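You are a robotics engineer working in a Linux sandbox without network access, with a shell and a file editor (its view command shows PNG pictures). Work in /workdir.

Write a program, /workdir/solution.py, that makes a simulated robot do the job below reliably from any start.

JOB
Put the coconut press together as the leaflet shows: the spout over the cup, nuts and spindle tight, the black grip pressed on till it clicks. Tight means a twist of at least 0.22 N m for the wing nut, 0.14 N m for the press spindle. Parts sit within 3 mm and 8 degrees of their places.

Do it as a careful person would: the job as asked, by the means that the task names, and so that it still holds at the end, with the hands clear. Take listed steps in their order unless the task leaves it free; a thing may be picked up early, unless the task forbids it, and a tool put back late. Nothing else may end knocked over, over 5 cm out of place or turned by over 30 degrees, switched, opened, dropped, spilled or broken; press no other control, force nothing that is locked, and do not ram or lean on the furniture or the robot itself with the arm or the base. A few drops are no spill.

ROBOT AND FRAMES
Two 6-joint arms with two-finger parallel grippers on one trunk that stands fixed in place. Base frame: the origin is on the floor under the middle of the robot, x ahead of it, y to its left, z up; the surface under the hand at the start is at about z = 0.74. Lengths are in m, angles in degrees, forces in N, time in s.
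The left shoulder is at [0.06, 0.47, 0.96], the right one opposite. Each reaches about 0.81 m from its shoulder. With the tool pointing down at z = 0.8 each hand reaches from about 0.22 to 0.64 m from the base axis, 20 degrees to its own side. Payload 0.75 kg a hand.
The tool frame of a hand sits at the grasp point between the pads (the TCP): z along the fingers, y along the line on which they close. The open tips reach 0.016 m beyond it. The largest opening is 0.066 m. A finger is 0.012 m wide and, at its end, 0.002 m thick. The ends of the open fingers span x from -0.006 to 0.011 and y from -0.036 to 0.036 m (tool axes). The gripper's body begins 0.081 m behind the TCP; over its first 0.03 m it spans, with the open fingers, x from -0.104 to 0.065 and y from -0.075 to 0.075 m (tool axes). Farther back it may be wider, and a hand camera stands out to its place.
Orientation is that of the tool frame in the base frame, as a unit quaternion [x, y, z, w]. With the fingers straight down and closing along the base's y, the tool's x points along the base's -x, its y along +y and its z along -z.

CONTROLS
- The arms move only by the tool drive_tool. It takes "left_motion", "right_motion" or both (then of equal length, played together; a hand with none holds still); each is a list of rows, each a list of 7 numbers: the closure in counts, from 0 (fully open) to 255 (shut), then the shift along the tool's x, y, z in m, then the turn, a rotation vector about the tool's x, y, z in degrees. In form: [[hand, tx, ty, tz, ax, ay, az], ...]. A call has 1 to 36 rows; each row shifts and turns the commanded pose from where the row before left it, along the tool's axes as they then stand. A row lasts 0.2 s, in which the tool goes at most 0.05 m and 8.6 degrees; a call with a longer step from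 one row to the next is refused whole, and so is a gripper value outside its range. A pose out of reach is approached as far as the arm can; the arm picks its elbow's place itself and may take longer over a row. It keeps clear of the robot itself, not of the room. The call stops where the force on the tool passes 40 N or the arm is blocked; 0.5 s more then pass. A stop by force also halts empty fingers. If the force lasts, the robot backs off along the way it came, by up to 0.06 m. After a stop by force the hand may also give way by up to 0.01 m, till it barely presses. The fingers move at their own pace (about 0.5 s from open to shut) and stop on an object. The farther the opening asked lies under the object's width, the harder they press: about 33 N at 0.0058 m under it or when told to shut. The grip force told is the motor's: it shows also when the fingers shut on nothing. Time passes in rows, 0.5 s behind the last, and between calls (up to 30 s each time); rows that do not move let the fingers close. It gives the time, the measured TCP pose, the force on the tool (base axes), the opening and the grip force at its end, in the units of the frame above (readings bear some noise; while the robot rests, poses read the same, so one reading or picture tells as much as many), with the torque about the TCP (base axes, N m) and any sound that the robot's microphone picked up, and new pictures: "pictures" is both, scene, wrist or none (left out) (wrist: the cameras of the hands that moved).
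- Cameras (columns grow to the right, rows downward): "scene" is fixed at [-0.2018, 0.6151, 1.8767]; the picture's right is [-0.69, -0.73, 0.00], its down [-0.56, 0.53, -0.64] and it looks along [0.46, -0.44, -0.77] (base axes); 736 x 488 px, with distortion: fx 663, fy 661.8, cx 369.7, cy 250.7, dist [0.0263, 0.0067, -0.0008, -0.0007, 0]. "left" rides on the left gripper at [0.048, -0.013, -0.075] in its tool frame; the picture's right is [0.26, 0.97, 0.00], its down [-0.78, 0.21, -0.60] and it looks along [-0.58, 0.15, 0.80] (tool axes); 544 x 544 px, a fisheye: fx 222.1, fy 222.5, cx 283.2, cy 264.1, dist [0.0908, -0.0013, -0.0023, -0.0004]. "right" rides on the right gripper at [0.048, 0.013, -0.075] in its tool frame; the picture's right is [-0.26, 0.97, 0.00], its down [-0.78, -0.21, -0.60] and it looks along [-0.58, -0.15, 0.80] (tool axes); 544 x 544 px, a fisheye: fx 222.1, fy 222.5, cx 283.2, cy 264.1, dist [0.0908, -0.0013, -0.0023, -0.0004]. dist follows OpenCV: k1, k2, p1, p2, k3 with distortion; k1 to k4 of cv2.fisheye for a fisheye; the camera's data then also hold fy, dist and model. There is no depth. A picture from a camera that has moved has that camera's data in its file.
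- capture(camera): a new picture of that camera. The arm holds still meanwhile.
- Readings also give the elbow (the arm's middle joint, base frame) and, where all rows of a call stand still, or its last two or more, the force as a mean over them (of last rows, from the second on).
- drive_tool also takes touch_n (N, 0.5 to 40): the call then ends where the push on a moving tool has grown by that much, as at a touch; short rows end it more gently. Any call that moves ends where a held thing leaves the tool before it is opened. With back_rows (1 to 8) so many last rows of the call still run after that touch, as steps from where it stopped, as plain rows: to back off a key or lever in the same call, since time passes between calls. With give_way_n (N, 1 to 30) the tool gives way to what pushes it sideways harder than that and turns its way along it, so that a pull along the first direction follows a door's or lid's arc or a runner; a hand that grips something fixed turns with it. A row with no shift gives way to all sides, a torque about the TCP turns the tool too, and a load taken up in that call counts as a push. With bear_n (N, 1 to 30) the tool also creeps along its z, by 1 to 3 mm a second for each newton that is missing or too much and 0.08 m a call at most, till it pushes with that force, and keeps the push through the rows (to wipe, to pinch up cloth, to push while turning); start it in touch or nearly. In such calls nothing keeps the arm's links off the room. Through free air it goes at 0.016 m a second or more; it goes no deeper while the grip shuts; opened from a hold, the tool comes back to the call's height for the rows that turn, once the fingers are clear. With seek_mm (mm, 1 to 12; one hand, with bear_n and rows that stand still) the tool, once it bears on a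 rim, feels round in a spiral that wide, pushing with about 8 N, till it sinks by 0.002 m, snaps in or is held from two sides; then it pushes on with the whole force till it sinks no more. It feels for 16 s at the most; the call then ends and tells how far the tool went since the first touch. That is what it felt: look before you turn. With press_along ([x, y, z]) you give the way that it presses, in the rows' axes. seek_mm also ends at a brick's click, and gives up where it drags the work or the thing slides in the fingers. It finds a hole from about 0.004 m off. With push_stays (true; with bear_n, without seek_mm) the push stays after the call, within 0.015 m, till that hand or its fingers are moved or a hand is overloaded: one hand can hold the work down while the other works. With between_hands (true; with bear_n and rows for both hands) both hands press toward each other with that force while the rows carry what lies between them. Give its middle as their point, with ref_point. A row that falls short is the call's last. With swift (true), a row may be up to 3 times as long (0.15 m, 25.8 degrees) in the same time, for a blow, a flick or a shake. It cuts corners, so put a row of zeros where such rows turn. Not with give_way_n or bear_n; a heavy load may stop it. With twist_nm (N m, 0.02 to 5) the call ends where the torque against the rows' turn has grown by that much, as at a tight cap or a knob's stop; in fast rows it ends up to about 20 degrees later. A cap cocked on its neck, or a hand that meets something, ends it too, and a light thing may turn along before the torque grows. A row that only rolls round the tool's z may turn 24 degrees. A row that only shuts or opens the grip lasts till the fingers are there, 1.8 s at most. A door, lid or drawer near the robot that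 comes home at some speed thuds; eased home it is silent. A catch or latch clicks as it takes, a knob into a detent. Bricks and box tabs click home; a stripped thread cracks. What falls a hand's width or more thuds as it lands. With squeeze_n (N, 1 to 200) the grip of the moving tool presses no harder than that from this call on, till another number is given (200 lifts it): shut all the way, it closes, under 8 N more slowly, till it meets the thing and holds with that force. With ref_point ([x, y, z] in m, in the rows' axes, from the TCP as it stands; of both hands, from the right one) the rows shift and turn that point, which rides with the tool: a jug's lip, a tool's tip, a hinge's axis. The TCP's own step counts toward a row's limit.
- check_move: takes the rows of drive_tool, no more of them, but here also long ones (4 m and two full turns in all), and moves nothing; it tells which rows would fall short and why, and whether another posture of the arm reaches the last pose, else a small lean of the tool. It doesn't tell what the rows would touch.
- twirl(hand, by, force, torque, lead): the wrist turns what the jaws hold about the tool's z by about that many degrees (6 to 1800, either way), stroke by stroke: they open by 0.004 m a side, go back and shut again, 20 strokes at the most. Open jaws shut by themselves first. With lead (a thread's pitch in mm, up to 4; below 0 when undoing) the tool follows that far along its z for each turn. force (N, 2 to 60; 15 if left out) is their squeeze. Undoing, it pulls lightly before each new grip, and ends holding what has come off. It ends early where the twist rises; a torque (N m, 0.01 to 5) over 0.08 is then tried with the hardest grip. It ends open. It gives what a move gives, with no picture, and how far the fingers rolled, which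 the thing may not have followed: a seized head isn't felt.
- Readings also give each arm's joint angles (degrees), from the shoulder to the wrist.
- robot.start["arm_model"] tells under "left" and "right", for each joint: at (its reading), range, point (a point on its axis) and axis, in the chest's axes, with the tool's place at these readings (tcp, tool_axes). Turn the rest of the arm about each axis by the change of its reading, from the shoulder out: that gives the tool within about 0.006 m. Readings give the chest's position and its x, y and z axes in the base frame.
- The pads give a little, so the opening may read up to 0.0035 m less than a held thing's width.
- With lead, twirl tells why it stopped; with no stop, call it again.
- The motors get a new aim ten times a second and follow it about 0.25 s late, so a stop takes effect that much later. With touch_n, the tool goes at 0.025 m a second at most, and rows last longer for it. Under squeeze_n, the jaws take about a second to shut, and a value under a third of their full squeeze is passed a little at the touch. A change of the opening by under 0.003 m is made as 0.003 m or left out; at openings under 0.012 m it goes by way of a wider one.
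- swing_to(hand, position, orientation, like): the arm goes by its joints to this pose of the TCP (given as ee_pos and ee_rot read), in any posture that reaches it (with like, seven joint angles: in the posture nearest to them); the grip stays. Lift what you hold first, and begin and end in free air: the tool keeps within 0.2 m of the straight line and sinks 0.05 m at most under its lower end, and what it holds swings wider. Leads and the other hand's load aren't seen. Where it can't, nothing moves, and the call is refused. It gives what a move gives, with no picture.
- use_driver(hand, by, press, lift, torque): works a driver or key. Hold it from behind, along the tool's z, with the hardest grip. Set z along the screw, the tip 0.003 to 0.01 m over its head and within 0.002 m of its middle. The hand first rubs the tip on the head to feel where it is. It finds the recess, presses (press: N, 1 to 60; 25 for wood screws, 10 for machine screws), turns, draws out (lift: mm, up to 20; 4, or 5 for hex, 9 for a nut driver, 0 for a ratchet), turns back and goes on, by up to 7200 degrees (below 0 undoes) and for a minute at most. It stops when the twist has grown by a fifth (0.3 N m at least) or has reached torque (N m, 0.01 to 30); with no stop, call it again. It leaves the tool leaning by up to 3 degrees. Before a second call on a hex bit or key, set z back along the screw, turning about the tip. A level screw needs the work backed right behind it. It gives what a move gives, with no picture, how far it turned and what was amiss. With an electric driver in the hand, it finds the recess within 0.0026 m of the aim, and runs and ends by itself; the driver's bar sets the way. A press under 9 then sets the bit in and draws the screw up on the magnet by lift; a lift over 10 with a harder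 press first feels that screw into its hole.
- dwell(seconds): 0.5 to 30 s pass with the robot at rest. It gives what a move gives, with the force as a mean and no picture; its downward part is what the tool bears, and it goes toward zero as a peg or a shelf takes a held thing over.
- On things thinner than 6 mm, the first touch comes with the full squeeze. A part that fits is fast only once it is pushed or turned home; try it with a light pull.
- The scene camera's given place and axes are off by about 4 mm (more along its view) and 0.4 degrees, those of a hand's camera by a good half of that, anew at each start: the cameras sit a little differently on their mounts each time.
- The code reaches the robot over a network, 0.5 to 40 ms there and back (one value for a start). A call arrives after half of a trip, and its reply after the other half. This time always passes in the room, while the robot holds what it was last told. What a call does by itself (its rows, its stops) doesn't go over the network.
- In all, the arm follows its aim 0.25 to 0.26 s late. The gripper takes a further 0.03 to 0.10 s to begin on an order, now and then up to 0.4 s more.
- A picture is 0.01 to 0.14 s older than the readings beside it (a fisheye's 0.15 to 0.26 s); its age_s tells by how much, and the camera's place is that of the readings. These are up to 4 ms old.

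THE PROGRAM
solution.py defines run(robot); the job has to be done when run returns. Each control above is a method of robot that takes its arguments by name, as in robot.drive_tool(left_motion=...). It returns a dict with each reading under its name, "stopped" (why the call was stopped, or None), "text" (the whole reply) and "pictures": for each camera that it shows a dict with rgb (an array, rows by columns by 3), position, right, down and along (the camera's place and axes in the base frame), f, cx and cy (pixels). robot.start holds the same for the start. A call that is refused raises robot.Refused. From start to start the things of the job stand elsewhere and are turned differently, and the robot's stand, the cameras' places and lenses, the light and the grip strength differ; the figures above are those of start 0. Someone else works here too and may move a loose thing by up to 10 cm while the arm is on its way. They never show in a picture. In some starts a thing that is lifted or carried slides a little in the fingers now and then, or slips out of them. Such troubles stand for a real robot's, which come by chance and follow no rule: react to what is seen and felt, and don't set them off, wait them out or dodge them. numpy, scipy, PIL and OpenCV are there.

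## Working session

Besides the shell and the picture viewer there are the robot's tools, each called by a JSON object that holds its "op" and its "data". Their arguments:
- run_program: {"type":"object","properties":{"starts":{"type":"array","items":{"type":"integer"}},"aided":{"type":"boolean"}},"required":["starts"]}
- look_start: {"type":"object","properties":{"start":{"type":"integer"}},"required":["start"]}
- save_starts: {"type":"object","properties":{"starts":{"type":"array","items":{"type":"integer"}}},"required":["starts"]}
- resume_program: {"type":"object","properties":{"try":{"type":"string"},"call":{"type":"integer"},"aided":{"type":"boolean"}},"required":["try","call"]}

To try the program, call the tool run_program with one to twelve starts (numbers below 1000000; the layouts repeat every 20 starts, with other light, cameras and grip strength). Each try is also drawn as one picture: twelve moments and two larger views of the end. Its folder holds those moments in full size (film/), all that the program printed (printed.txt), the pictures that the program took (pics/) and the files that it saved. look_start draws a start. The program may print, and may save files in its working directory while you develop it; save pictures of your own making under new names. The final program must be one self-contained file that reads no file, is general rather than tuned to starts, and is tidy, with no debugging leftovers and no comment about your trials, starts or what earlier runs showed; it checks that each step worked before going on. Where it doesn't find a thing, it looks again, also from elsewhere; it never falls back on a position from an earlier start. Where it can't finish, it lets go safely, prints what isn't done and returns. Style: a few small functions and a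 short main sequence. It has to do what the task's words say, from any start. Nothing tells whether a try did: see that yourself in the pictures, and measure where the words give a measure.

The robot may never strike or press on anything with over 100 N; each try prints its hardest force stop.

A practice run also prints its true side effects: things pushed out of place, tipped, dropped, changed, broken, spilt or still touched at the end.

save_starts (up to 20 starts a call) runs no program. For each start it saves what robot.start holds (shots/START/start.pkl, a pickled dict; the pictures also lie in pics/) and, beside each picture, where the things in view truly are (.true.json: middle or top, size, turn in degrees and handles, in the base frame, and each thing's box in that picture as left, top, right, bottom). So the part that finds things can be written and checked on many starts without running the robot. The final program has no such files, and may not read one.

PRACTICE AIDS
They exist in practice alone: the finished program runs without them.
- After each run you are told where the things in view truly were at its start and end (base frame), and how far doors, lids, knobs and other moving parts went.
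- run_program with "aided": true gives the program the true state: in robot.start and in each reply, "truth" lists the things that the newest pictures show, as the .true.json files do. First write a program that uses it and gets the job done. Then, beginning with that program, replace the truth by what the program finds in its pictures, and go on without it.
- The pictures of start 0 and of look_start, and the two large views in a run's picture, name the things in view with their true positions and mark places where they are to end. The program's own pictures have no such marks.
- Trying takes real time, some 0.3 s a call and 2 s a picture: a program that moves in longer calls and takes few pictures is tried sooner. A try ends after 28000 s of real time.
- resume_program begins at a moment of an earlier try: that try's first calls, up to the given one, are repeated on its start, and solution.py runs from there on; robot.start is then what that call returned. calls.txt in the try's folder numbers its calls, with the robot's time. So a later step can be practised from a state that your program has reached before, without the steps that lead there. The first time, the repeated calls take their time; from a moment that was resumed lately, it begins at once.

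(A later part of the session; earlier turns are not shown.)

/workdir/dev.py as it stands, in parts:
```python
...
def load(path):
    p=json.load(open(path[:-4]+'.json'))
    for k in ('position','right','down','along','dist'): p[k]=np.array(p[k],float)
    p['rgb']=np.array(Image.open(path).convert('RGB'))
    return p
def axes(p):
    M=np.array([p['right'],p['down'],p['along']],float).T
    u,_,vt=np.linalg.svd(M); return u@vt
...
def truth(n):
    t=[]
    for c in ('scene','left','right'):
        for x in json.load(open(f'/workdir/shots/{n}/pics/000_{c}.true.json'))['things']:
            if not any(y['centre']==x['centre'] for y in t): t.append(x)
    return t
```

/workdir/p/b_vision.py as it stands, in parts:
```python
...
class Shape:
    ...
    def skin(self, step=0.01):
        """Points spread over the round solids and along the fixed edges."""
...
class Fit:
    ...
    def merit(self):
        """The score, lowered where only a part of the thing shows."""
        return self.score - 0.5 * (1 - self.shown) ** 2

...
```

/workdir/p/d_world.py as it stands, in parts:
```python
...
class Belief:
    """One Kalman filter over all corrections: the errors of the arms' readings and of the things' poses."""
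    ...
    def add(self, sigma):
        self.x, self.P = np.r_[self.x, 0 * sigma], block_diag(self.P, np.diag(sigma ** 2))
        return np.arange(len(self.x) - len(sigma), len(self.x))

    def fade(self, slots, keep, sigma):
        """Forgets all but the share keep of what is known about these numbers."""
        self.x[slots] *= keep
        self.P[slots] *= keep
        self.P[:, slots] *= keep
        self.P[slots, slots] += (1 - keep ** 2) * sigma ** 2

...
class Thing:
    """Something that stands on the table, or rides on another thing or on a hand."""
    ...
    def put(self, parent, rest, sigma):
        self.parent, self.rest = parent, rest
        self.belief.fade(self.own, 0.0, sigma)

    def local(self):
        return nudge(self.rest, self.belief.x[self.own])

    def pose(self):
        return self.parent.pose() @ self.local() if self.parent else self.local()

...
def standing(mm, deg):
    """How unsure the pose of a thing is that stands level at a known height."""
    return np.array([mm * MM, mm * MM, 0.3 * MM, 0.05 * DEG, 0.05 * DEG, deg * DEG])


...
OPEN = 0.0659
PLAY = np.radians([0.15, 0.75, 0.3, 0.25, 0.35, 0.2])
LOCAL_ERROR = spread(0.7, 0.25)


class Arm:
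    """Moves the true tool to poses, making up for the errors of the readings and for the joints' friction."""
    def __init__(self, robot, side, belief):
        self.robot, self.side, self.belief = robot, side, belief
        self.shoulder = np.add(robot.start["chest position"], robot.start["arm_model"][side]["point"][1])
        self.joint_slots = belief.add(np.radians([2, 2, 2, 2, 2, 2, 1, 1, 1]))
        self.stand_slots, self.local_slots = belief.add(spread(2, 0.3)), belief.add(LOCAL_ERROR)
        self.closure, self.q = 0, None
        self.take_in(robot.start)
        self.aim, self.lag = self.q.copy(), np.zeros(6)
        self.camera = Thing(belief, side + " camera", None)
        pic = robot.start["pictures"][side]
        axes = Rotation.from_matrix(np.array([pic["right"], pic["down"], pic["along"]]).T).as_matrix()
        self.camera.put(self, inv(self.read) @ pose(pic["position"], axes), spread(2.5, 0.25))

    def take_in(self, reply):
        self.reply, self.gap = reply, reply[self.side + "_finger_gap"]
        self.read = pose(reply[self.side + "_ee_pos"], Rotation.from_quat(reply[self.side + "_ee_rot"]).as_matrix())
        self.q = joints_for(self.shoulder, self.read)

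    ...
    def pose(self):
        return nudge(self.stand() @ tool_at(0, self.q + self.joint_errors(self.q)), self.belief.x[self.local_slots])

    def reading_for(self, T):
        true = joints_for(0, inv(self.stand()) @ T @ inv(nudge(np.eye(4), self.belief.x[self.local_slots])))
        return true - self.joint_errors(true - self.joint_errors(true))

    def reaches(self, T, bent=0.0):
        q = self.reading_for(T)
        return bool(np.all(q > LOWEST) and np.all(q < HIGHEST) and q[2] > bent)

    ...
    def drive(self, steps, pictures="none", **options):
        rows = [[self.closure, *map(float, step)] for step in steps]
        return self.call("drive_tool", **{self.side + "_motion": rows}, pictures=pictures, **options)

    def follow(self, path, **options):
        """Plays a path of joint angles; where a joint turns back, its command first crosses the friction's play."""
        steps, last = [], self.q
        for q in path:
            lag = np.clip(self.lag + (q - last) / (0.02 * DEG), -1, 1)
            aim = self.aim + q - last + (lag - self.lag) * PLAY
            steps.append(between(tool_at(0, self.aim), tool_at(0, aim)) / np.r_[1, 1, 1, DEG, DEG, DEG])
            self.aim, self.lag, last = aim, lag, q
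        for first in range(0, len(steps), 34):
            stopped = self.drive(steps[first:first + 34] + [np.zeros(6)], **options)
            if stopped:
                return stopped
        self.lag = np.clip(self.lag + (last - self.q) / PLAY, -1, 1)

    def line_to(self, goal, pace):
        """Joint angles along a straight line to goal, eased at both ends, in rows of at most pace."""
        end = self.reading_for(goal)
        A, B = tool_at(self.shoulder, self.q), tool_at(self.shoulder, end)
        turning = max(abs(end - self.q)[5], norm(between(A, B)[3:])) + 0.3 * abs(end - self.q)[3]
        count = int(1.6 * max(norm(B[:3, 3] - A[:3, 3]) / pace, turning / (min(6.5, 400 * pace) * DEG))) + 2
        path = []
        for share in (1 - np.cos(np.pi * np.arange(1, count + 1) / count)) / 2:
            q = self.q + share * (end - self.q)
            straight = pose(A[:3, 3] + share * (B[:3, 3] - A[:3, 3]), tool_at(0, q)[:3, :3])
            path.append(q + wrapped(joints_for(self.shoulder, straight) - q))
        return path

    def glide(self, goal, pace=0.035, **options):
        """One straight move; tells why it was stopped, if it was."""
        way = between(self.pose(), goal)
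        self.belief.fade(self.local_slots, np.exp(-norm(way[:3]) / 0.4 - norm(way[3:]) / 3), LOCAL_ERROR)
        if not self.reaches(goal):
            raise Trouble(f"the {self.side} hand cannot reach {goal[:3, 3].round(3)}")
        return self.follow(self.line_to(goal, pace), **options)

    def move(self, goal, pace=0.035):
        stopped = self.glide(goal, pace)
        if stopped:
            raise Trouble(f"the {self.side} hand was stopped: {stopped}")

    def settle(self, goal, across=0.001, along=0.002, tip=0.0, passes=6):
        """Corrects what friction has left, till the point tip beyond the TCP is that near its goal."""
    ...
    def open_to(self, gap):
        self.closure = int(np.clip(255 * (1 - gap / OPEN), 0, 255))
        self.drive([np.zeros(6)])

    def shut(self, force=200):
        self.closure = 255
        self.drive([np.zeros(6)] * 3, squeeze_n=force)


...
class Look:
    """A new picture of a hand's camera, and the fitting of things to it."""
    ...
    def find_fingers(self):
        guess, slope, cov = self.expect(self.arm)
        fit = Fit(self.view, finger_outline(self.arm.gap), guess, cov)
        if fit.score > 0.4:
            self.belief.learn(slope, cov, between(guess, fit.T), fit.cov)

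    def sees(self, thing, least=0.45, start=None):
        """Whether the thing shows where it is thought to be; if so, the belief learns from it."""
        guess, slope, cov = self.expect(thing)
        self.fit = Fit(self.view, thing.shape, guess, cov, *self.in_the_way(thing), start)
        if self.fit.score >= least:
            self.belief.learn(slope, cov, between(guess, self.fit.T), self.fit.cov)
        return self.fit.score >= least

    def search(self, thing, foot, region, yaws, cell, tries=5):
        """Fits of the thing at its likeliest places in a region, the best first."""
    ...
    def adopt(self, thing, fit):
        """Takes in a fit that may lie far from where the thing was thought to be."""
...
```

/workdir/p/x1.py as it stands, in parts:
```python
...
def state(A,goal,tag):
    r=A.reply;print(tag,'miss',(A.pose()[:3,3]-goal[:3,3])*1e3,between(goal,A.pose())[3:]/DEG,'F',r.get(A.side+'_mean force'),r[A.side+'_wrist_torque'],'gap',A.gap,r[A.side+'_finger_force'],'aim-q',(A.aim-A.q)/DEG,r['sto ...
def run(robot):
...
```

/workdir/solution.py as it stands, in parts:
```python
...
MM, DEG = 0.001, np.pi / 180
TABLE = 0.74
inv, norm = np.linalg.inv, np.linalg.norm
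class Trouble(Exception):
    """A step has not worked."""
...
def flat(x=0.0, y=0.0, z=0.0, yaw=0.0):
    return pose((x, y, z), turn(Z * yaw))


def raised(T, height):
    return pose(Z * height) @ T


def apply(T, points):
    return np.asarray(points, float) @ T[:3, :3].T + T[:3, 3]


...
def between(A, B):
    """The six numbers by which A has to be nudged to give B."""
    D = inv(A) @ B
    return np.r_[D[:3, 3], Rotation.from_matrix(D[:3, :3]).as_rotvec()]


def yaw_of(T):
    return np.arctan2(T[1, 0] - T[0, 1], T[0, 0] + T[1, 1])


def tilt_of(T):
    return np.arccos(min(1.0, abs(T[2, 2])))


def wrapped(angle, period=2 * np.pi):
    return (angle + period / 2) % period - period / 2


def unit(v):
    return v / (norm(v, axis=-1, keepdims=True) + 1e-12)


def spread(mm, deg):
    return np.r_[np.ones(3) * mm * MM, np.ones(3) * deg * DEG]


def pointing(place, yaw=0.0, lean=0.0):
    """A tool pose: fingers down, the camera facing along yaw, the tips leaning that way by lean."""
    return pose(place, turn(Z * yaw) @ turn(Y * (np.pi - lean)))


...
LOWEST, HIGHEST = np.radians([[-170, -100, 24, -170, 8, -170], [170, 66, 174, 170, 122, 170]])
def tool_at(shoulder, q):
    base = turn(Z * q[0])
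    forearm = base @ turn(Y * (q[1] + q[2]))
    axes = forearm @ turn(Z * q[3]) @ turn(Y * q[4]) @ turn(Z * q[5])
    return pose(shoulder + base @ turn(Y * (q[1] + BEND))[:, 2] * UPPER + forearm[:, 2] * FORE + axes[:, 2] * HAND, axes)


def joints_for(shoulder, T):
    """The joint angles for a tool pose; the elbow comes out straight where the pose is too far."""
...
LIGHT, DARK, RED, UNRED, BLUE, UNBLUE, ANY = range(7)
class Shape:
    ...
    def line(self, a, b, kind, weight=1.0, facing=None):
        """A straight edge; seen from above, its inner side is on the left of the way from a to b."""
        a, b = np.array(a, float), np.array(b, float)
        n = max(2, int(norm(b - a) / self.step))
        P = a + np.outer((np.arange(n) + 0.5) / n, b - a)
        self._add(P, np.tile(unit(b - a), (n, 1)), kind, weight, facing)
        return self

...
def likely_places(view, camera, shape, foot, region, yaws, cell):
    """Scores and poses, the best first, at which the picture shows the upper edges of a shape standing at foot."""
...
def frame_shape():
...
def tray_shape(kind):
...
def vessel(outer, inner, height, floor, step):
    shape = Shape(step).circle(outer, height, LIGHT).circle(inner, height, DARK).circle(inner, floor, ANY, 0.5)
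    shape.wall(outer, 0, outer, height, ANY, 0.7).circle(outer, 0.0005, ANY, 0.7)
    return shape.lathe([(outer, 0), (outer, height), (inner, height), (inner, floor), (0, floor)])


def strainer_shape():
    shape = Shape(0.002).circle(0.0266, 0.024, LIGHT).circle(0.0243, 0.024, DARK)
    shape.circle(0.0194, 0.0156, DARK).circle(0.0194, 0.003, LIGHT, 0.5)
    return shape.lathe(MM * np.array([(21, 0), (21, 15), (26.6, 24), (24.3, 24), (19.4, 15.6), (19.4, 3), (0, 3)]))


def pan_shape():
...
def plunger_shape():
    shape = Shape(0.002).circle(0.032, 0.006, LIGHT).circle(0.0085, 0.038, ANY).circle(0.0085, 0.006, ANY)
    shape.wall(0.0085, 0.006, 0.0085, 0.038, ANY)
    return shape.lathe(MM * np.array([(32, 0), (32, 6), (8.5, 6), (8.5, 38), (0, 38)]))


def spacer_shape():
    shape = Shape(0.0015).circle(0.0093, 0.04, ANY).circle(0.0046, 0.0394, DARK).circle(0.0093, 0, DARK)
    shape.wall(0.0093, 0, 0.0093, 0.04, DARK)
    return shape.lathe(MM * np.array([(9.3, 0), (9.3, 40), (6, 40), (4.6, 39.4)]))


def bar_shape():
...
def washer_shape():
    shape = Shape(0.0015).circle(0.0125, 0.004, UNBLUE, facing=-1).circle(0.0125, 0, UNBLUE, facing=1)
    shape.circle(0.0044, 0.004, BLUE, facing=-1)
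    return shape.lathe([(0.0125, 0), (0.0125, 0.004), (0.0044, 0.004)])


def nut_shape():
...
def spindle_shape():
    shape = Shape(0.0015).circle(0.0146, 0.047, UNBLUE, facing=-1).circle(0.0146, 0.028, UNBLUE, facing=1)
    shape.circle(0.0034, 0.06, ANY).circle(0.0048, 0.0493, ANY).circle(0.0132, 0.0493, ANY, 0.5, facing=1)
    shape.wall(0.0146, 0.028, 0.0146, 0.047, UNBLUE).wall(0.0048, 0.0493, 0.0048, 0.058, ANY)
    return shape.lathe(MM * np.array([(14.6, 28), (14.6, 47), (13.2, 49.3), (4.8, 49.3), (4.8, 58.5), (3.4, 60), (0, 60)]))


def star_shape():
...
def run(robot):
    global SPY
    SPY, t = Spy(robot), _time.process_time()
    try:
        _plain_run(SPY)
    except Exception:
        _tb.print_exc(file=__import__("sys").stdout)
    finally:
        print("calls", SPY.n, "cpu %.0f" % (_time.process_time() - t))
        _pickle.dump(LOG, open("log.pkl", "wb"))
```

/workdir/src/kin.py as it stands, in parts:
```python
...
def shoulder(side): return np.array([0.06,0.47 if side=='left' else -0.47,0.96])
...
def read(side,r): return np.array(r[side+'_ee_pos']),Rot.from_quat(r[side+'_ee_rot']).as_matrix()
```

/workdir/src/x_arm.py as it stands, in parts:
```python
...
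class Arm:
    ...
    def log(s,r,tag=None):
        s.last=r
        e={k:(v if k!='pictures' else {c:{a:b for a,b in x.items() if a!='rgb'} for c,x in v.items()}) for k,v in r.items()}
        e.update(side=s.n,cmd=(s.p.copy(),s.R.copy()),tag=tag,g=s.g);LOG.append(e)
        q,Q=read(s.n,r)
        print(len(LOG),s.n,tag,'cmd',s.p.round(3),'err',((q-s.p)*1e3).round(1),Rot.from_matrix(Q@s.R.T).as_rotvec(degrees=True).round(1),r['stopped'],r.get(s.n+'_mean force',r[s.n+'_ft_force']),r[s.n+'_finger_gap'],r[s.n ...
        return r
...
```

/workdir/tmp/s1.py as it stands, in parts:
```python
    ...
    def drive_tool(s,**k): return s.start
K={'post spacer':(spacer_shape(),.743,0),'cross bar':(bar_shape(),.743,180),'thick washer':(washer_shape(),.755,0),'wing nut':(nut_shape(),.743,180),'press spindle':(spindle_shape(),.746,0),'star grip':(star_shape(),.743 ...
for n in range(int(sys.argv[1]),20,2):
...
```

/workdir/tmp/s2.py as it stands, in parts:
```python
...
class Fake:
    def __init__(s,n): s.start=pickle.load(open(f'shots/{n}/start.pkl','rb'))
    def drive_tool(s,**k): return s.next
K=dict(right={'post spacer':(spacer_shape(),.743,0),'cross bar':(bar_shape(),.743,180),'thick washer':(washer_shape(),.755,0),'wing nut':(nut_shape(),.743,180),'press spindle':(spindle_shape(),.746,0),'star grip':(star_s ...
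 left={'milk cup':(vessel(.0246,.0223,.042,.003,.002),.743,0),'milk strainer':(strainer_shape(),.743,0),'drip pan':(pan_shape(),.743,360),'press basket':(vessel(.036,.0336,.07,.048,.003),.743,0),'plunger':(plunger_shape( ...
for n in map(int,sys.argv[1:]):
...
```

View /workdir/tmp/a.png

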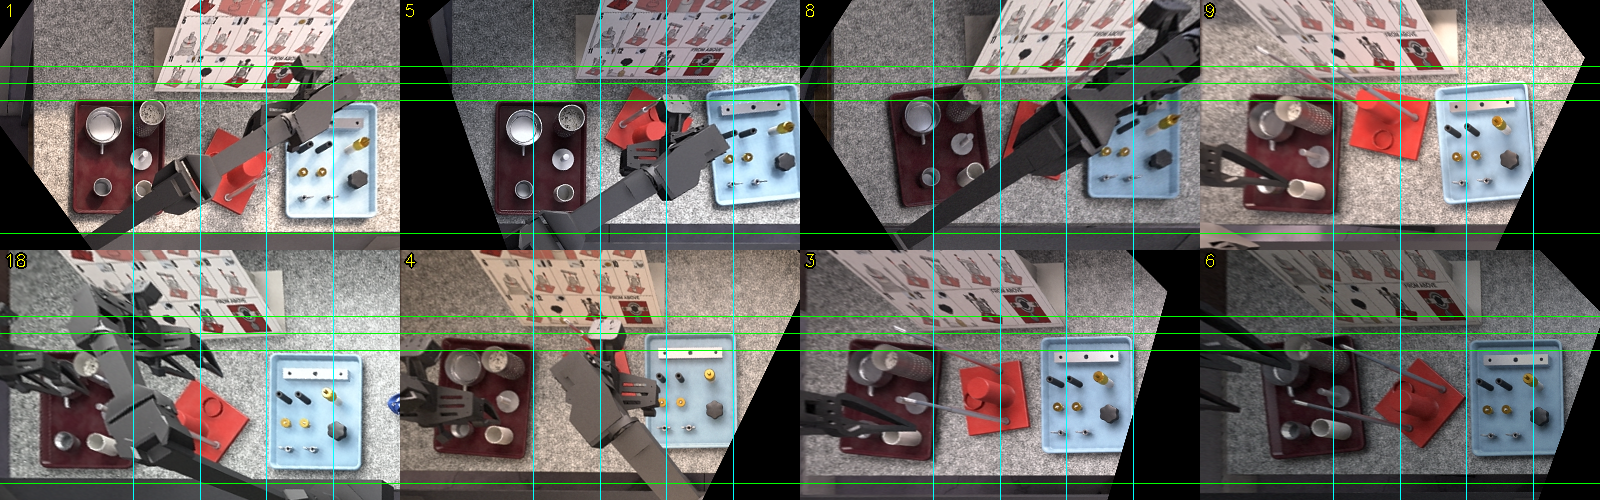

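```bash
cd /workdir && cat > p/e_plan.py <<'E'
from d_world import *
# ---------------------------------------------------------------- the parts

POST, PEDESTAL, RING = 0.0753, flat(0, 0.03), flat(0, -0.054)
TIP = 0.0164


class Part(Thing):
    """A loose part, measured in mm: how it lies ready and how it is held."""

    def __init__(self, arm, name, shape, foot, width, top, depth, period=0, rim=0, shift=3, squeeze=200):
        super().__init__(arm.belief, name, shape)
        self.arm, self.period, self.squeeze, self.skin = arm, period * DEG, squeeze, shape.skin()
        self.foot, self.width, self.top, self.depth = TABLE + foot * MM, width * MM, top * MM, depth * MM
        self.rim, self.shift = rim * MM, shift * MM
        self.radius = norm(self.skin[:, :2], axis=1).max()

    def grip(self, yaw, lean, side):
        """The tool's pose in the part's axes."""
        middle = pointing((0, side * self.rim, self.top - self.depth / 2), 0, lean)
        return flat(yaw=yaw) @ middle @ pose((-self.shift, 0, self.depth / 2 - TIP))

    def likenesses(self):
        """The turns after which the part is the same."""
        return np.arange(0, 2 * np.pi - 1e-6, self.period or 15 * DEG)


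# ---------------------------------------------------------------- choosing poses

def hand_boxes(gap):
    g = gap / 2 / MM
    finger = [(-8, g, -8, 11, g + 8, 17), (-18, g + 2, -34, 17, g + 20, -8), (-27, g + 5, -81, 24, g + 27, -34)]
    mirrored = [(x0, -y1, z0, x1, -y0, z1) for x0, y0, z0, x1, y1, z1 in finger]
    body = [(-35, -76, -110, 20, 76, -81), (15, -25, -95, 66, 25, -68), (-120, -25, -142, -30, 25, -92)]
    return MM * np.reshape(finger + mirrored + body, (-1, 2, 3))


def clearance(T, boxes, points):
    Q = apply(inv(T), points)
    Q = Q[norm(Q - [-0.02, 0, -0.06], axis=1) < 0.16][:, None]
    outside = np.maximum(0, np.maximum(boxes[:, 0] - Q, Q - boxes[:, 1]))
    return np.sqrt((outside ** 2).sum(2).min(initial=1.0))


def strain(arm, T):
    """How near a pose is to the arm's limits."""
    q = arm.reading_for(T)
    margin = np.minimum(q - LOWEST, HIGHEST - q) / DEG
    return np.inf if margin.min() < 4 else np.sum((np.maximum(0, [0, 0, 26, 0, 0, 20] - margin) / 10) ** 2)


def hardship(arm, poses, gap, points):
    """What speaks against a way through tool poses: the arm's limits, a leaning hand and things near it."""
    cost = max(strain(arm, T) for T in poses) + (tilt_of(poses[-1]) / (15 * DEG)) ** 2
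    if cost == np.inf:
        return cost
    boxes = hand_boxes(gap)
    between_poses = [pose(A[:3, 3] + share * (B[:3, 3] - A[:3, 3]), B[:3, :3])
                     for A, B in zip(poses, poses[1:]) for share in (0.35, 0.7)]
    room = min(clearance(T, boxes, points) for T in poses + between_poses)
    return cost + (max(0, 0.018 - room) / 0.004) ** 2 + 1000 * (room < 0.002)


def drawn_in(arm, T):
    """The pose, shifted toward the shoulder as far as it takes to reach it with ease."""
    for _ in range(40):
        if arm.reaches(T, 40 * DEG):
            break
        T = pose(-0.005 * unit((T[:3, 3] - arm.shoulder) * [1, 1, 0])) @ T
    return T


def at_height(T, z):
    return raised(T, z - T[2, 3])


def travel(arm, goal, z):
    """Goes up to the height z, across and down to the goal."""
    for T in (arm.pose(), goal):
        if T[2, 3] < z - 0.01:
            arm.move(drawn_in(arm, at_height(T, z)))
    arm.move(goal)


def overview(arm, point, height, swivel=0.0):
    """A tool pose whose camera has a point of the table in the clear part of its picture."""
    way = np.asarray(point[:2]) - arm.shoulder[:2]
    short = max(0, norm(way) - 0.44)
    camera = pointing((*point[:2], TABLE), np.arctan2(way[1], way[0]), np.arctan2(short, height))
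    return drawn_in(arm, camera @ flat(yaw=swivel) @ pose((-0.048, 0, 0.075 - np.hypot(short, height))))


E
cat > p/f_bench.py <<'E'
from e_plan import *
# ---------------------------------------------------------------- finding things

HIGH = 1.02


class Bench:
    """The two arms and all that they work on."""

    def __init__(self, robot):
        belief = Belief()
        self.left, self.right = left, right = Arm(robot, "left", belief), Arm(robot, "right", belief)
        self.frame, self.trays = Thing(belief, "frame", frame_shape()), {}
        self.frame.skin = self.frame.shape.skin()
        self.pan = Part(left, "drip pan", pan_shape(), 3, 2.3, 28, 9, period=360, rim=50.9)
        self.basket = Part(left, "basket", vessel(0.036, 0.0336, 0.07, 0.048, 0.003), 3, 2.4, 70, 14, rim=34.8)
        self.plunger = Part(left, "plunger", plunger_shape(), 3, 17, 38, 16)
        self.strainer = Part(left, "strainer", strainer_shape(), 3, 53.2, 24, 7, squeeze=15)
        self.cup = Part(left, "cup", vessel(0.0246, 0.0223, 0.042, 0.003, 0.002), 3, 49.2, 42, 18, squeeze=15)
        self.bar = Part(right, "cross bar", bar_shape(), 3, 30, 14, 11, period=180)
        self.star = Part(right, "star grip", star_shape(), 3, 47, 29, 15, period=60)
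        self.spindle = Part(right, "spindle", spindle_shape(), 6, 29.2, 49, 17, shift=1)
        self.spacers = [Part(right, "spacer", spacer_shape(), 3, 18.6, 40, 16) for _ in range(2)]
        self.washers = [Part(right, "washer", washer_shape(), 15, 26, 4, 6.5) for _ in range(2)]
        self.nuts = [Part(right, "wing nut", nut_shape(), 3, 39.5, 22, 12, period=180, shift=1) for _ in range(2)]
        self.parts = [self.pan, self.basket, self.plunger, self.strainer, self.cup, self.bar, self.star,
                      self.spindle, *self.spacers, *self.washers, *self.nuts]

    def look(self, arm):
        return Look(arm, [self.frame] + self.parts)

    def obstacles(self, but=None):
        known = [thing for thing in [self.frame] + self.parts if thing.rest is not None and thing is not but]
        return np.vstack([apply(thing.pose(), thing.skin) for thing in known])

    def outward(self, arm):
        return 1 if arm is self.left else -1

    def park(self, arm):
        travel(arm, pointing((0.36, 0.38 * self.outward(arm), HIGH)), HIGH)

    def find_frame(self, arm, middle=(0.45, -0.05)):
        """Finds the frame anew; this also shows how far off the arm's readings are."""
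        for swivel, shift in ((0, 0), (50, 0.05), (-50, -0.05), (90, 0)):
            travel(arm, overview(arm, np.add(middle, (0, shift)), 0.37, swivel * DEG), HIGH)
            look = self.look(arm)
            look.find_fingers()
            region = [(middle[0] - 0.17, middle[0] + 0.17), (middle[1] - 0.2, middle[1] + 0.2)]
            fit = look.search(self.frame, TABLE, region, np.radians(np.arange(0, 360, 6)), 0.004, 8)[0]
            if fit.merit() > 0.48:
                if self.frame.rest is None or norm(between(self.frame.pose(), fit.place)[:3]) > 0.06:
                    self.frame.put(None, fit.place, standing(50, 20))
                if look.adopt(self.frame, fit):
                    return
        raise Trouble("the frame is not to be seen")

    def find_tray(self, arm):
        side = self.outward(arm)
        for swivel, y in ((0, 0.32), (40, 0.26), (-40, 0.38)):
            travel(arm, overview(arm, (0.46, side * y), 0.35, swivel * DEG), HIGH)
            score, place = likely_places(self.look(arm).view, arm.camera.pose(), tray_shape(ANY), TABLE,
                                         [(0.33, 0.56), sorted((side * 0.12, side * 0.52))],
                                         np.radians(np.arange(-120, -60, 2)), 0.004)[0]
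            if score > 0.55:
                self.trays[arm] = place
                return
        raise Trouble(f"the {arm.side} tray is not to be seen")

    def survey(self, arm, wanted=None):
        """Finds all of the arm's parts that still lie about; looks from other places till the wanted one shows."""
        loose = [part for part in self.parts if part.arm is arm and part.parent is None]
        for part in loose:
            part.rest = None
        middle = self.trays[arm][:2, 3]
        for swivel, shift, reach in ((0, 0.0, 0.16), (45, 0.07, 0.26), (-45, -0.05, 0.26), (90, 0.03, 0.26)):
            travel(arm, overview(arm, middle + (shift, 0), 0.31, swivel * DEG), 0.96)
            look = self.look(arm)
            for part in loose:
                if part.rest is None:
                    self.spot(look, part, [(middle[0] - reach, middle[0] + reach), (middle[1] + 0.03 - reach, middle[1] - 0.03 + reach)])
            if all(part.rest is not None for part in ([wanted] if wanted else loose)):
                return
        if wanted:
            raise Trouble(f"the {wanted.name} is not to be seen")

    def spot(self, look, part, region):
        """Searches a region for a part, leaving out the places that other things take."""
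        step = 3 * DEG if part.radius > 0.08 else 10 * DEG
        taken = [apply(other.pose(), other.skin) for other in [self.frame] + self.parts if other.rest is not None]
        for fit in look.search(part, part.foot, region, np.arange(0, part.period or step, step), 0.0015, 6):
            free = all(norm(points[:, :2] - fit.place[:2, 3], axis=1).min() > 0.012 for points in taken)
            print("     spot", part.name, fit.place[:2, 3] * 1e3, "%.2f" % fit.merit(), free)  # debug
            if fit.merit() > 0.42 and free:
                part.put(None, fit.place, standing(6, 6))
                return True
        return False


E
cat > p/g_frame.py <<'E'
from f_bench import *
# ---------------------------------------------------------------- drawing the frame within reach

def gap_between_trays(bench):
    """The free strip of table: its two sides, and where the trays begin."""
    left, right = (apply(bench.trays[arm], tray_shape(ANY).tubes[0][0]) for arm in (bench.left, bench.right))
    return right[right[:, 0] < 0.5, 1].max() + 0.003, left[left[:, 0] < 0.5, 1].min() - 0.003, min(left[:, 0].min(), right[:, 0].min())


def work_place(bench):
    """Where the frame is to stand so that the right arm reaches over its posts and the left one its pedestal."""
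    low, high, near = gap_between_trays(bench)

    def cost(T):
        corners = apply(T, [(x, y, 0) for x in (-0.1, 0.1) for y in (-0.09, 0.09)])
        posts = max(norm(apply(T @ PEDESTAL, (x, 0, 0))[:2] - bench.right.shoulder[:2]) for x in (-POST, POST))
        pedestal = norm((T @ PEDESTAL)[:2, 3] - bench.left.shoulder[:2])
        excess = [(posts - 0.51) / 0.012, (pedestal - 0.57) / 0.03, (near - 0.03 - corners[:, 0].min()) / 0.02,
                  (low + 0.02 - corners[:, 1].min()) / 0.005, (corners[:, 1].max() + 0.02 - high) / 0.005]
        return np.sum(np.maximum(0, excess) ** 2) + norm(between(bench.frame.pose(), T)[3:]) * 0.1

    return min((flat(x, y, TABLE, yaw * DEG) for x in np.arange(0.32, 0.4, 0.01) for y in np.arange(low, high, 0.005)
                for yaw in range(150, 186, 5)), key=cost)


def frame_path(bench, goal):
    """Poses from where the frame stands to the goal; it turns in the middle of the free strip."""
    low, high, _ = gap_between_trays(bench)
    start = bench.frame.pose()
    turning = wrapped(yaw_of(goal) - yaw_of(start))
    aside = max(0, min(0.152, (high - low) / 2))
    pivot = (goal[0, 3] + 0.015, np.clip(goal[1, 3], low + aside, high - aside))
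    if abs(turning) < 15 * DEG:
        return [start, goal]
    shares = np.linspace(0, 1, int(abs(turning) / (15 * DEG)) + 2)
    return [start] + [flat(*pivot, TABLE, yaw_of(start) + share * turning) for share in shares] + [goal]


def way_to_pedestal(bench, arm, hold):
    grasp = bench.frame.pose() @ hold
    backed = grasp @ pose(-0.075 * Z)
    return [drawn_in(arm, at_height(backed, 0.98)), backed, grasp @ pose(-0.035 * Z), grasp]


def choose_hold(bench, path):
    """The arm and its hold on the pedestal that are best for dragging the frame along the path."""
    posts = apply(bench.frame.pose(), bench.frame.skin[abs(bench.frame.skin[:, 0]) > 0.04])
    options = []
    for arm in (bench.right, bench.left):
        for yaw in np.radians(np.arange(0, 360, 7.5)):
            for lean in np.radians([0, 10, -10, 20, -20, 30, -30, 40, -40]):
                hold = PEDESTAL @ pointing((0, 0, 0.05), yaw, lean) @ pose((-0.003, 0, -0.006))
                cost = max(strain(arm, T @ hold) for T in path)
                if cost < np.inf:
                    cost += hardship(arm, way_to_pedestal(bench, arm, hold), OPEN, posts)
                    options.append((cost + (arm is bench.left), arm, hold))
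    return min(options, key=lambda option: option[0], default=(np.inf, None, None))


def drag_frame(bench, arm, hold, path):
    frame = bench.frame
    travel(arm, way_to_pedestal(bench, arm, hold)[0], HIGH)
    for stage in (1, 2):
        frame.loosen(standing(3, 2))
        if not bench.look(arm).sees(frame):
            return travel(arm, drawn_in(arm, at_height(arm.pose(), HIGH)), HIGH)
        arm.move(way_to_pedestal(bench, arm, hold)[stage], 0.02)
    bench.look(arm).sees(frame)
    arm.settle(way_to_pedestal(bench, arm, hold)[2])
    arm.move(frame.pose() @ hold, 0.012)
    arm.shut()
    report(bench, arm, "holds pedestal")  # debug
    hold, offset = inv(frame.pose()) @ arm.pose(), arm.aim - arm.q
    if arm.gap > 0.05:
        arm.follow(arm.lines_through([T @ hold for T in path[1:]], 0.008))
        report(bench, arm, "dragged", path[-1] @ hold)  # debug
        arm.glide(path[-1] @ hold, 0.004)
        report(bench, arm, "dragged", path[-1] @ hold)  # debug
        arm.relax(offset)
        report(bench, arm, "relaxed", path[-1] @ hold)  # debug
    moved = arm.pose() @ inv(hold)
    frame.put(None, flat(*moved[:2, 3], TABLE, yaw_of(moved)), standing(6, 5))
    arm.open_to(OPEN)
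    bench.look(arm).sees(frame)
    report(bench, arm, "opened")  # debug
    for T in way_to_pedestal(bench, arm, hold)[1::-1]:
        arm.move(T, 0.02)


def draw_frame_near(bench):
    goal, known = work_place(bench), {bench.right}
    print("goal", goal[:2, 3], yaw_of(goal) / DEG, gap_between_trays(bench))  # debug
    for _ in range(5):
        off = between(goal, bench.frame.pose())
        if norm(off[:2]) < 0.012 and abs(off[5]) < 7 * DEG:
            return
        path = frame_path(bench, goal)
        plans = [(*choose_hold(bench, part), part) for part in (path, path[:2])]
        cost, arm, hold, path = plans[0] if plans[0][0] < max(25, plans[1][0] + 5) else plans[1]
        print("drag", [p[0] for p in plans], arm and arm.side, len(path), hold is not None and tilt_of(hold) / DEG)  # debug
        if cost > 1000:
            raise Trouble("the frame's pedestal cannot be reached")
        if arm is bench.left:
            bench.park(bench.right)
        if arm not in known:
            bench.find_frame(arm, bench.frame.pose()[:2, 3])
            known.add(arm)
        drag_frame(bench, arm, hold, path)
        bench.frame.loosen(standing(3, 2))
        if not bench.look(arm).sees(bench.frame):
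            bench.find_frame(arm, bench.frame.pose()[:2, 3])
        report(bench, arm, "after drag")  # debug
        if arm is bench.left:
            bench.park(arm)
    raise Trouble("the frame does not come within reach")


E
python3 - <<'E'
s=open('/workdir/p/d_world.py').read()
s=s.replace('''    def local(self):
''','''    def loosen(self, sigma):
        """Allows for the thing having been pushed since it was last seen."""
        self.belief.P[self.own, self.own] += sigma ** 2

    def local(self):
''')
s=s.replace('''    def line_to(self, goal, pace):
        """Joint angles along a straight line to goal, eased at both ends, in rows of at most pace."""
        end = self.reading_for(goal)
        A, B = tool_at(self.shoulder, self.q), tool_at(self.shoulder, end)
        turning = max(abs(end - self.q)[5], norm(between(A, B)[3:])) + 0.3 * abs(end - self.q)[3]
        count = int(1.6 * max(norm(B[:3, 3] - A[:3, 3]) / pace, turning / (min(6.5, 400 * pace) * DEG))) + 2
        path = []
        for share in (1 - np.cos(np.pi * np.arange(1, count + 1) / count)) / 2:
            q = self.q + share * (end - self.q)
            straight = pose(A[:3, 3] + share * (B[:3, 3] - A[:3, 3]), tool_at(0, q)[:3, :3])
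            path.append(q + wrapped(joints_for(self.shoulder, straight) - q))
        return path

    def glide(self, goal, pace=0.035, **options):
        """One straight move; tells why it was stopped, if it was."""
        way = between(self.pose(), goal)
        self.belief.fade(self.local_slots, np.exp(-norm(way[:3]) / 0.4 - norm(way[3:]) / 3), LOCAL_ERROR)
        if not self.reaches(goal):
            raise Trouble(f"the {self.side} hand cannot reach {goal[:3, 3].round(3)}")
        return self.follow(self.line_to(goal, pace), **options)
''','''    def line(self, start, end, pace):
        """Joint angles along a straight line, eased at both ends, in rows of at most pace."""
        A, B = tool_at(self.shoulder, start), tool_at(self.shoulder, end)
        turning = max(abs(end - start)[5], norm(between(A, B)[3:])) + 0.3 * abs(end - start)[3]
        count = int(1.6 * max(norm(B[:3, 3] - A[:3, 3]) / pace, turning / (min(6.5, 400 * pace) * DEG))) + 2
        path = []
        for share in (1 - np.cos(np.pi * np.arange(1, count + 1) / count)) / 2:
            q = start + share * (end - start)
            straight = pose(A[:3, 3] + share * (B[:3, 3] - A[:3, 3]), tool_at(0, q)[:3, :3])
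            path.append(q + wrapped(joints_for(self.shoulder, straight) - q))
        return path

    def lines_through(self, poses, pace):
        way = between(self.pose(), poses[-1])
        self.belief.fade(self.local_slots, np.exp(-norm(way[:3]) / 0.4 - norm(way[3:]) / 3), LOCAL_ERROR)
        if not all(self.reaches(T) for T in poses):
            raise Trouble(f"the {self.side} hand cannot reach {poses[-1][:3, 3].round(3)}")
        stops = [self.q] + [self.reading_for(T) for T in poses]
        return [q for start, end in zip(stops, stops[1:]) for q in self.line(start, end, pace)]

    def glide(self, goal, pace=0.035, **options):
        """One straight move; tells why it was stopped, if it was."""
        return self.follow(self.lines_through([goal], pace), **options)

    def relax(self, offset):
        """Takes the command back to where it lay from the readings before the hand began to push."""
        aims = [tool_at(0, q) for q in np.linspace(self.aim, self.q + offset, 7)]
        self.aim, self.lag = self.q + offset, np.zeros(6)
        self.drive([between(A, B) / ROW for A, B in zip(aims, aims[1:])])
''')
s=s.replace("steps.append(between(tool_at(0, self.aim), tool_at(0, aim)) / np.r_[1, 1, 1, DEG, DEG, DEG])","steps.append(between(tool_at(0, self.aim), tool_at(0, aim)) / ROW)")
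s=s.replace("LOCAL_ERROR = spread(0.7, 0.25)\n","LOCAL_ERROR = spread(0.7, 0.25)\nROW = spread(1000, 1)\n")
open('/workdir/p/d_world.py','w').write(s)
E
cat > p/x3.py <<'E'
def run(robot):
    bench = setup(robot)
    for arm in (bench.left, bench.right):
        arm.move(drawn_in(arm, at_height(arm.pose(), HIGH + 0.01)))
    bench.find_tray(bench.left)
    bench.find_frame(bench.right)
    report(bench, bench.right, "found")
    bench.find_tray(bench.right)
    draw_frame_near(bench)
    bench.park(bench.right)
    checkpoint(bench, "drawn")
E
cat > p/zz_debug.py <<'E'
import pickle as _pickle, time as _time, traceback as _tb, base64 as _b64, zlib as _zlib
np.set_printoptions(suppress=True, precision=2, linewidth=220)
LOG, TRUTH = [], {}


def _light(r):
    return {k: ({c: {a: b for a, b in p.items() if a != "rgb"} for c, p in v.items()} if k == "pictures" else v) for k, v in r.items()}


class Spy:
    def __init__(self, robot):
        self._r, self.start, self.Refused, self.n = robot, robot.start, robot.Refused, 0
        if RESUME:
            self.ck = _pickle.loads(_zlib.decompress(_b64.b64decode(RESUME)))
            self.start, self.n = self.ck["start"], self.ck["n"]

    def __getattr__(self, name):
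        def call(**kw):
            r = getattr(self._r, name)(**kw)
            self.n += 1
            LOG.append(dict(n=self.n, tool=name, kw=kw, reply=_light(r)))
            if r.get("truth"):
                TRUTH["now"] = r["truth"]
            extra = [l for l in r["text"].splitlines() if not l.startswith(("time", "left_", "right_", "chest", "left joints", "right joints", "truth", "pic"))]
            if r.get("stopped") or extra:
                print("   #%d %s: %s %s" % (self.n, name, r.get("stopped"), " / ".join(extra)[:400]))
            return r
        return call


def _all(bench):
    return [bench.frame] + bench.parts + [bench.left.camera, bench.right.camera]


def _state(bench):
    owners = _all(bench) + [bench.left, bench.right, None]
    B = bench.frame.belief
    return dict(n=SPY.n, start=_light(SPY.start), x=B.x.copy(), P=B.P.copy(), trays={a.side: T for a, T in bench.trays.items()},
                things=[(owners.index(t.parent), t.rest) for t in _all(bench)],
                arms=[(a.aim.copy(), a.lag.copy(), a.closure, _light(a.reply)) for a in (bench.left, bench.right)])


def checkpoint(bench, name):
    print("CHECKPOINT", name, SPY.n, "t=%.0f" % max(bench.left.reply["time"], bench.right.reply["time"]))
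    _pickle.dump(_state(bench), open("ck_%d.pkl" % SPY.n, "wb"))


def restore(bench, ck):
    owners = _all(bench) + [bench.left, bench.right, None]
    bench.frame.belief.x, bench.frame.belief.P = ck["x"].copy(), ck["P"].copy()
    bench.trays = {getattr(bench, s): T for s, T in ck["trays"].items()}
    for t, (p, rest) in zip(_all(bench), ck["things"]):
        t.parent, t.rest = owners[p], rest
    for a, (aim, lag, closure, reply) in zip((bench.left, bench.right), ck["arms"]):
        a.take_in(reply)
        a.aim, a.lag, a.closure = aim, lag, closure


def setup(robot):
    bench = Bench(robot)
    if RESUME:
        restore(bench, SPY.ck)
    return bench


_plain_look = Bench.look


def _look(self, arm):
    look = _plain_look(self, arm)
    ck = _state(self)
    LOG[-1]["state"] = dict(ck, start=None, P=ck["P"].astype(np.float64))
    return look


Bench.look = _look
_plain_sees = Look.sees


def _sees(self, thing, *a, **k):
    before = thing.pose()
    ok = _plain_sees(self, thing, *a, **k)
    print("     #%d sees %s %s %.2f/%.2f" % (SPY.n, thing.name, ok, self.fit.score, self.fit.shown), "moved", (thing.pose()[:3, 3] - before[:3, 3]) * 1e3,
          "own", thing.belief.x[thing.own] / spread(1, 1))
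    return ok


Look.sees = _sees


def report(bench, arm, tag, goal=None):
    r, F = arm.reply, bench.frame.pose()
    s = "#%d %s: frame %s %.1f | tcp %s gap %.1f F %s T %s aim-q %s" % (SPY.n, tag, F[:2, 3] * 1e3, yaw_of(F) / DEG, arm.pose()[:3, 3] * 1e3, arm.gap * 1e3,
        np.array(r[arm.side + "_ft_force"]), np.array(r[arm.side + "_wrist_torque"]), (arm.aim - arm.q) / DEG)
    if goal is not None:
        s += " miss %s %s" % ((arm.pose()[:3, 3] - goal[:3, 3]) * 1e3, between(goal, arm.pose())[3:] / DEG)
    print(s)


_plain_run = run


def run(robot):
    global SPY
    SPY, t = Spy(robot), _time.process_time()
    try:
        _plain_run(SPY)
    except Exception:
        _tb.print_exc(file=__import__("sys").stdout)
    finally:
        print("calls", SPY.n, "cpu %.0f" % (_time.process_time() - t))
        _pickle.dump((_light(SPY.start), LOG), open("log.pkl", "wb"))
E
cat > build.py <<'E'
"""python3 build.py [p/xN.py] [debug] [ck=runs/../ck_N.pkl]  ->  solution.py"""
import sys,re,glob,base64,zlib
files=sorted(f for f in glob.glob('/workdir/p/[a-y]_*.py'))
main=[a for a in sys.argv[1:] if a.endswith('.py')]
if main: files=[f for f in files if not f.endswith('_main.py')]+main
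s=''.join(re.sub(r'^from [a-z]_\w+ import \*\n','',open(f).read(),flags=re.M) for f in files).rstrip()+'\n'
ck=[a[3:] for a in sys.argv[1:] if a.startswith('ck=')]
if 'debug' in sys.argv or ck:
    s=s.replace('bench = Bench(robot)','bench = setup(robot)')
    s+='\n\nRESUME = %r\n'%(base64.b64encode(zlib.compress(open(ck[0],'rb').read())).decode() if ck else None)+open('/workdir/p/zz_debug.py').read()
else:
    s=re.sub(r'^.*# debug\n','',s,flags=re.M)
out=[a[4:] for a in sys.argv[1:] if a.startswith('out=')]
open(out[0] if out else '/workdir/solution.py','w').write(s); print(len(s.splitlines()),'lines')
E
python3 build.py p/x3.py debug
cat > tmp/plan1.py <<'E'
from dev import *
import time
exec(open('/workdir/solution.py').read())
class Fake:
    Refused=Exception
    def __init__(s,n): s.start=pickle.load(open(f'shots/{n}/start.pkl','rb'))
def true_bench(n):
    b=Bench(Fake(n));tr=truth(n);g=lambda nm:[x for x in tr if nm in x['name']]
    f=g('frame')[0];b.frame.put(None,flat(*f['centre'][:2],TABLE,f['yaw']*DEG),standing(1,1))
    t=g('fittings')[0];b.trays[b.right]=flat(*t['centre'][:2],TABLE,t['yaw']*DEG)
    c,p=g('cup')[0],g('plunger')[0];yaw=g('pan')[0]['yaw']*DEG
    b.trays[b.left]=flat(*p['centre'][:2],TABLE,yaw)@flat(-0.068,0.003)
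    return b,g
if __name__=='__main__':
  for n in range(20):
    b,g=true_bench(n);t=time.time()
    goal=work_place(b);path=frame_path(b,goal)
    plans=[choose_hold(b,p) for p in (path,path[:2])]
    posts=max(norm(apply(goal@PEDESTAL,(x,0,0))[:2]-b.right.shoulder[:2]) for x in(-POST,POST))
    print(n,np.array(gap_between_trays(b))*1e3,'goal',goal[:2,3]*1e3,round(yaw_of(goal)/DEG),'posts %.3f ped %.3f'%(posts,norm((goal@PEDESTAL)[:2,3]-b.left.shoulder[:2])),len(path),[(round(c,1),a and a.side,h is not None and round(tilt_of(h)/DEG)) for c,a,h in plans],'%.1fs'%(time.time()-t))
E
python3 - < tmp/plan1.py
```

```text
1220 lines
0 [-180.49  173.45  273.71] goal [360.   -30.49] 150 posts 0.514 ped 0.599 6 [(np.float64(1.6), 'right', 0), (np.float64(1.6), 'right', 0)] 1.7s
1 [-245.    112.59  243.  ] goal [330. -25.] 160 posts 0.512 ped 0.584 2 [(np.float64(1.0), 'right', 0), (np.float64(1.0), 'right', 0)] 1.9s
2 [-222.21  131.51  286.08] goal [370.   -37.21] 150 posts 0.516 ped 0.609 15 [(np.float64(8.8), 'right', 20), (np.float64(8.6), 'right', 20)] 1.6s
3 [-128.47  178.32  278.55] goal [320.   -23.47] 180 posts 0.535 ped 0.584 2 [(np.float64(8.5), 'right', 10), (np.float64(8.5), 'right', 10)] 1.2s
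4 [-137.56  198.52  270.16] goal [320.   -27.56] 180 posts 0.531 ped 0.588 2 [(np.float64(11.0), 'left', 40), (np.float64(11.0), 'left', 40)] 0.9sTraceback (most recent call last):
  File "<stdin>", line 16, in <module>
  File "<stdin>", line 10, in true_bench
IndexError: list index out of range
```

```bash
cd /workdir && python3 - <<'E'
s=open('tmp/plan1.py').read()
s=s.replace("t=g('fittings')[0];b.trays[b.right]=flat(*t['centre'][:2],TABLE,t['yaw']*DEG)","t=g('bar')[0];b.trays[b.right]=flat(*t['centre'][:2],TABLE,t['yaw']*DEG)@flat(0,-0.11)")
open('tmp/plan1.py','w').write(s)
E
python3 - < tmp/plan1.py | sed 's/np.float64//g'
```

```text
0 [-181.24  173.45  273.71] goal [360.   -26.24] 150 posts 0.517 ped 0.595 6 [((1.6), 'right', 0), ((1.6), 'right', 0)] 1.7s
1 [-245.    112.59  243.  ] goal [330. -25.] 160 posts 0.512 ped 0.584 2 [((1.0), 'right', 0), ((1.0), 'right', 0)] 2.0s
2 [-222.13  131.51  286.1 ] goal [370.   -37.13] 150 posts 0.516 ped 0.609 15 [((8.8), 'right', 20), ((8.6), 'right', 20)] 1.8s
3 [-128.39  178.32  278.55] goal [320.   -23.39] 180 posts 0.535 ped 0.584 2 [((8.5), 'right', 10), ((8.5), 'right', 10)] 1.3s
4 [-136.48  198.52  270.16] goal [320.   -26.48] 180 posts 0.532 ped 0.587 2 [((11.0), 'left', 40), ((11.0), 'left', 40)] 0.9s
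5 [-312.36   51.    258.  ] goal [320.   -57.36] 180 posts 0.509 ped 0.615 12 [((2.0), 'right', 0), ((1.8), 'right', 0)] 1.9s
6 [-234.13   74.99  277.78] goal [330.   -44.13] 175 posts 0.519 ped 0.606 6 [((1.0), 'right', 0), ((1.0), 'right', 0)] 1.8s
7 [-248.04  123.47  254.16] goal [350.   -23.04] 150 posts 0.513 ped 0.587 14 [((2.0), 'right', 0), ((2.0), 'right', 0)] 1.9s
8 [-248.51   34.14  273.1 ] goal [330.   -73.51] 180 posts 0.504 ped 0.634 14 [((1.9), 'right', 0), ((1.9), 'right', 0)] 1.7s
9 [-123.47  164.35  262.82] goal [320.   -18.47] 180 posts 0.539 ped 0.580 9 [((13.2), 'left', 30), ((11.0), 'left', 40)] 1.0s
10 [-172.22  219.53  269.96] goal [360.   -22.22] 150 posts 0.520 ped 0.591 2 [((9.0), 'left', 10), ((9.0), 'left', 10)] 1.5s
11 [-234.51  119.94  263.68] goal [360.   -29.51] 150 posts 0.514 ped 0.598 6 [((1.6), 'right', 0), ((1.6), 'right', 0)] 1.7s
12 [-262.     98.46  263.7 ] goal [340. -37.] 165 posts 0.517 ped 0.601 14 [((1.6), 'right', 0), ((1.6), 'right', 0)] 2.1s
13 [-266.3   109.55  266.91] goal [360.  -36.3] 150 posts 0.510 ped 0.604 9 [((1.9), 'right', 0), ((1.9), 'right', 0)] 1.7s
14 [-154.06  143.37  255.51] goal [340.    -9.06] 150 posts 0.517 ped 0.570 2 [((4.2), 'right', 0), ((4.2), 'right', 0)] 1.4s
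15 [-232.23  122.21  280.16] goal [360.   -27.23] 150 posts 0.516 ped 0.596 12 [((5.3), 'right', 0), ((3.9), 'right', 0)] 1.7s
16 [-145.    201.99  252.79] goal [340.   0.] 150 posts 0.524 ped 0.562 10 [((2.7), 'left', 0), ((2.6), 'left', 0)] 2.0s
17 [-141.55  183.51  263.89] goal [320.   -31.55] 180 posts 0.528 ped 0.592 2 [((10.6), 'left', 30), ((10.6), 'left', 30)] 0.9s
18 [-230.  169.  236.] goal [340. -15.] 150 posts 0.512 ped 0.576 10 [((1.3), 'right', 0), ((1.3), 'right', 0)] 2.4s
19 [-228.51   81.61  266.82] goal [320.   -48.51] 180 posts 0.515 ped 0.607 14 [((10.1), 'right', 30), ((10.1), 'right', 30)] 1.5s
```

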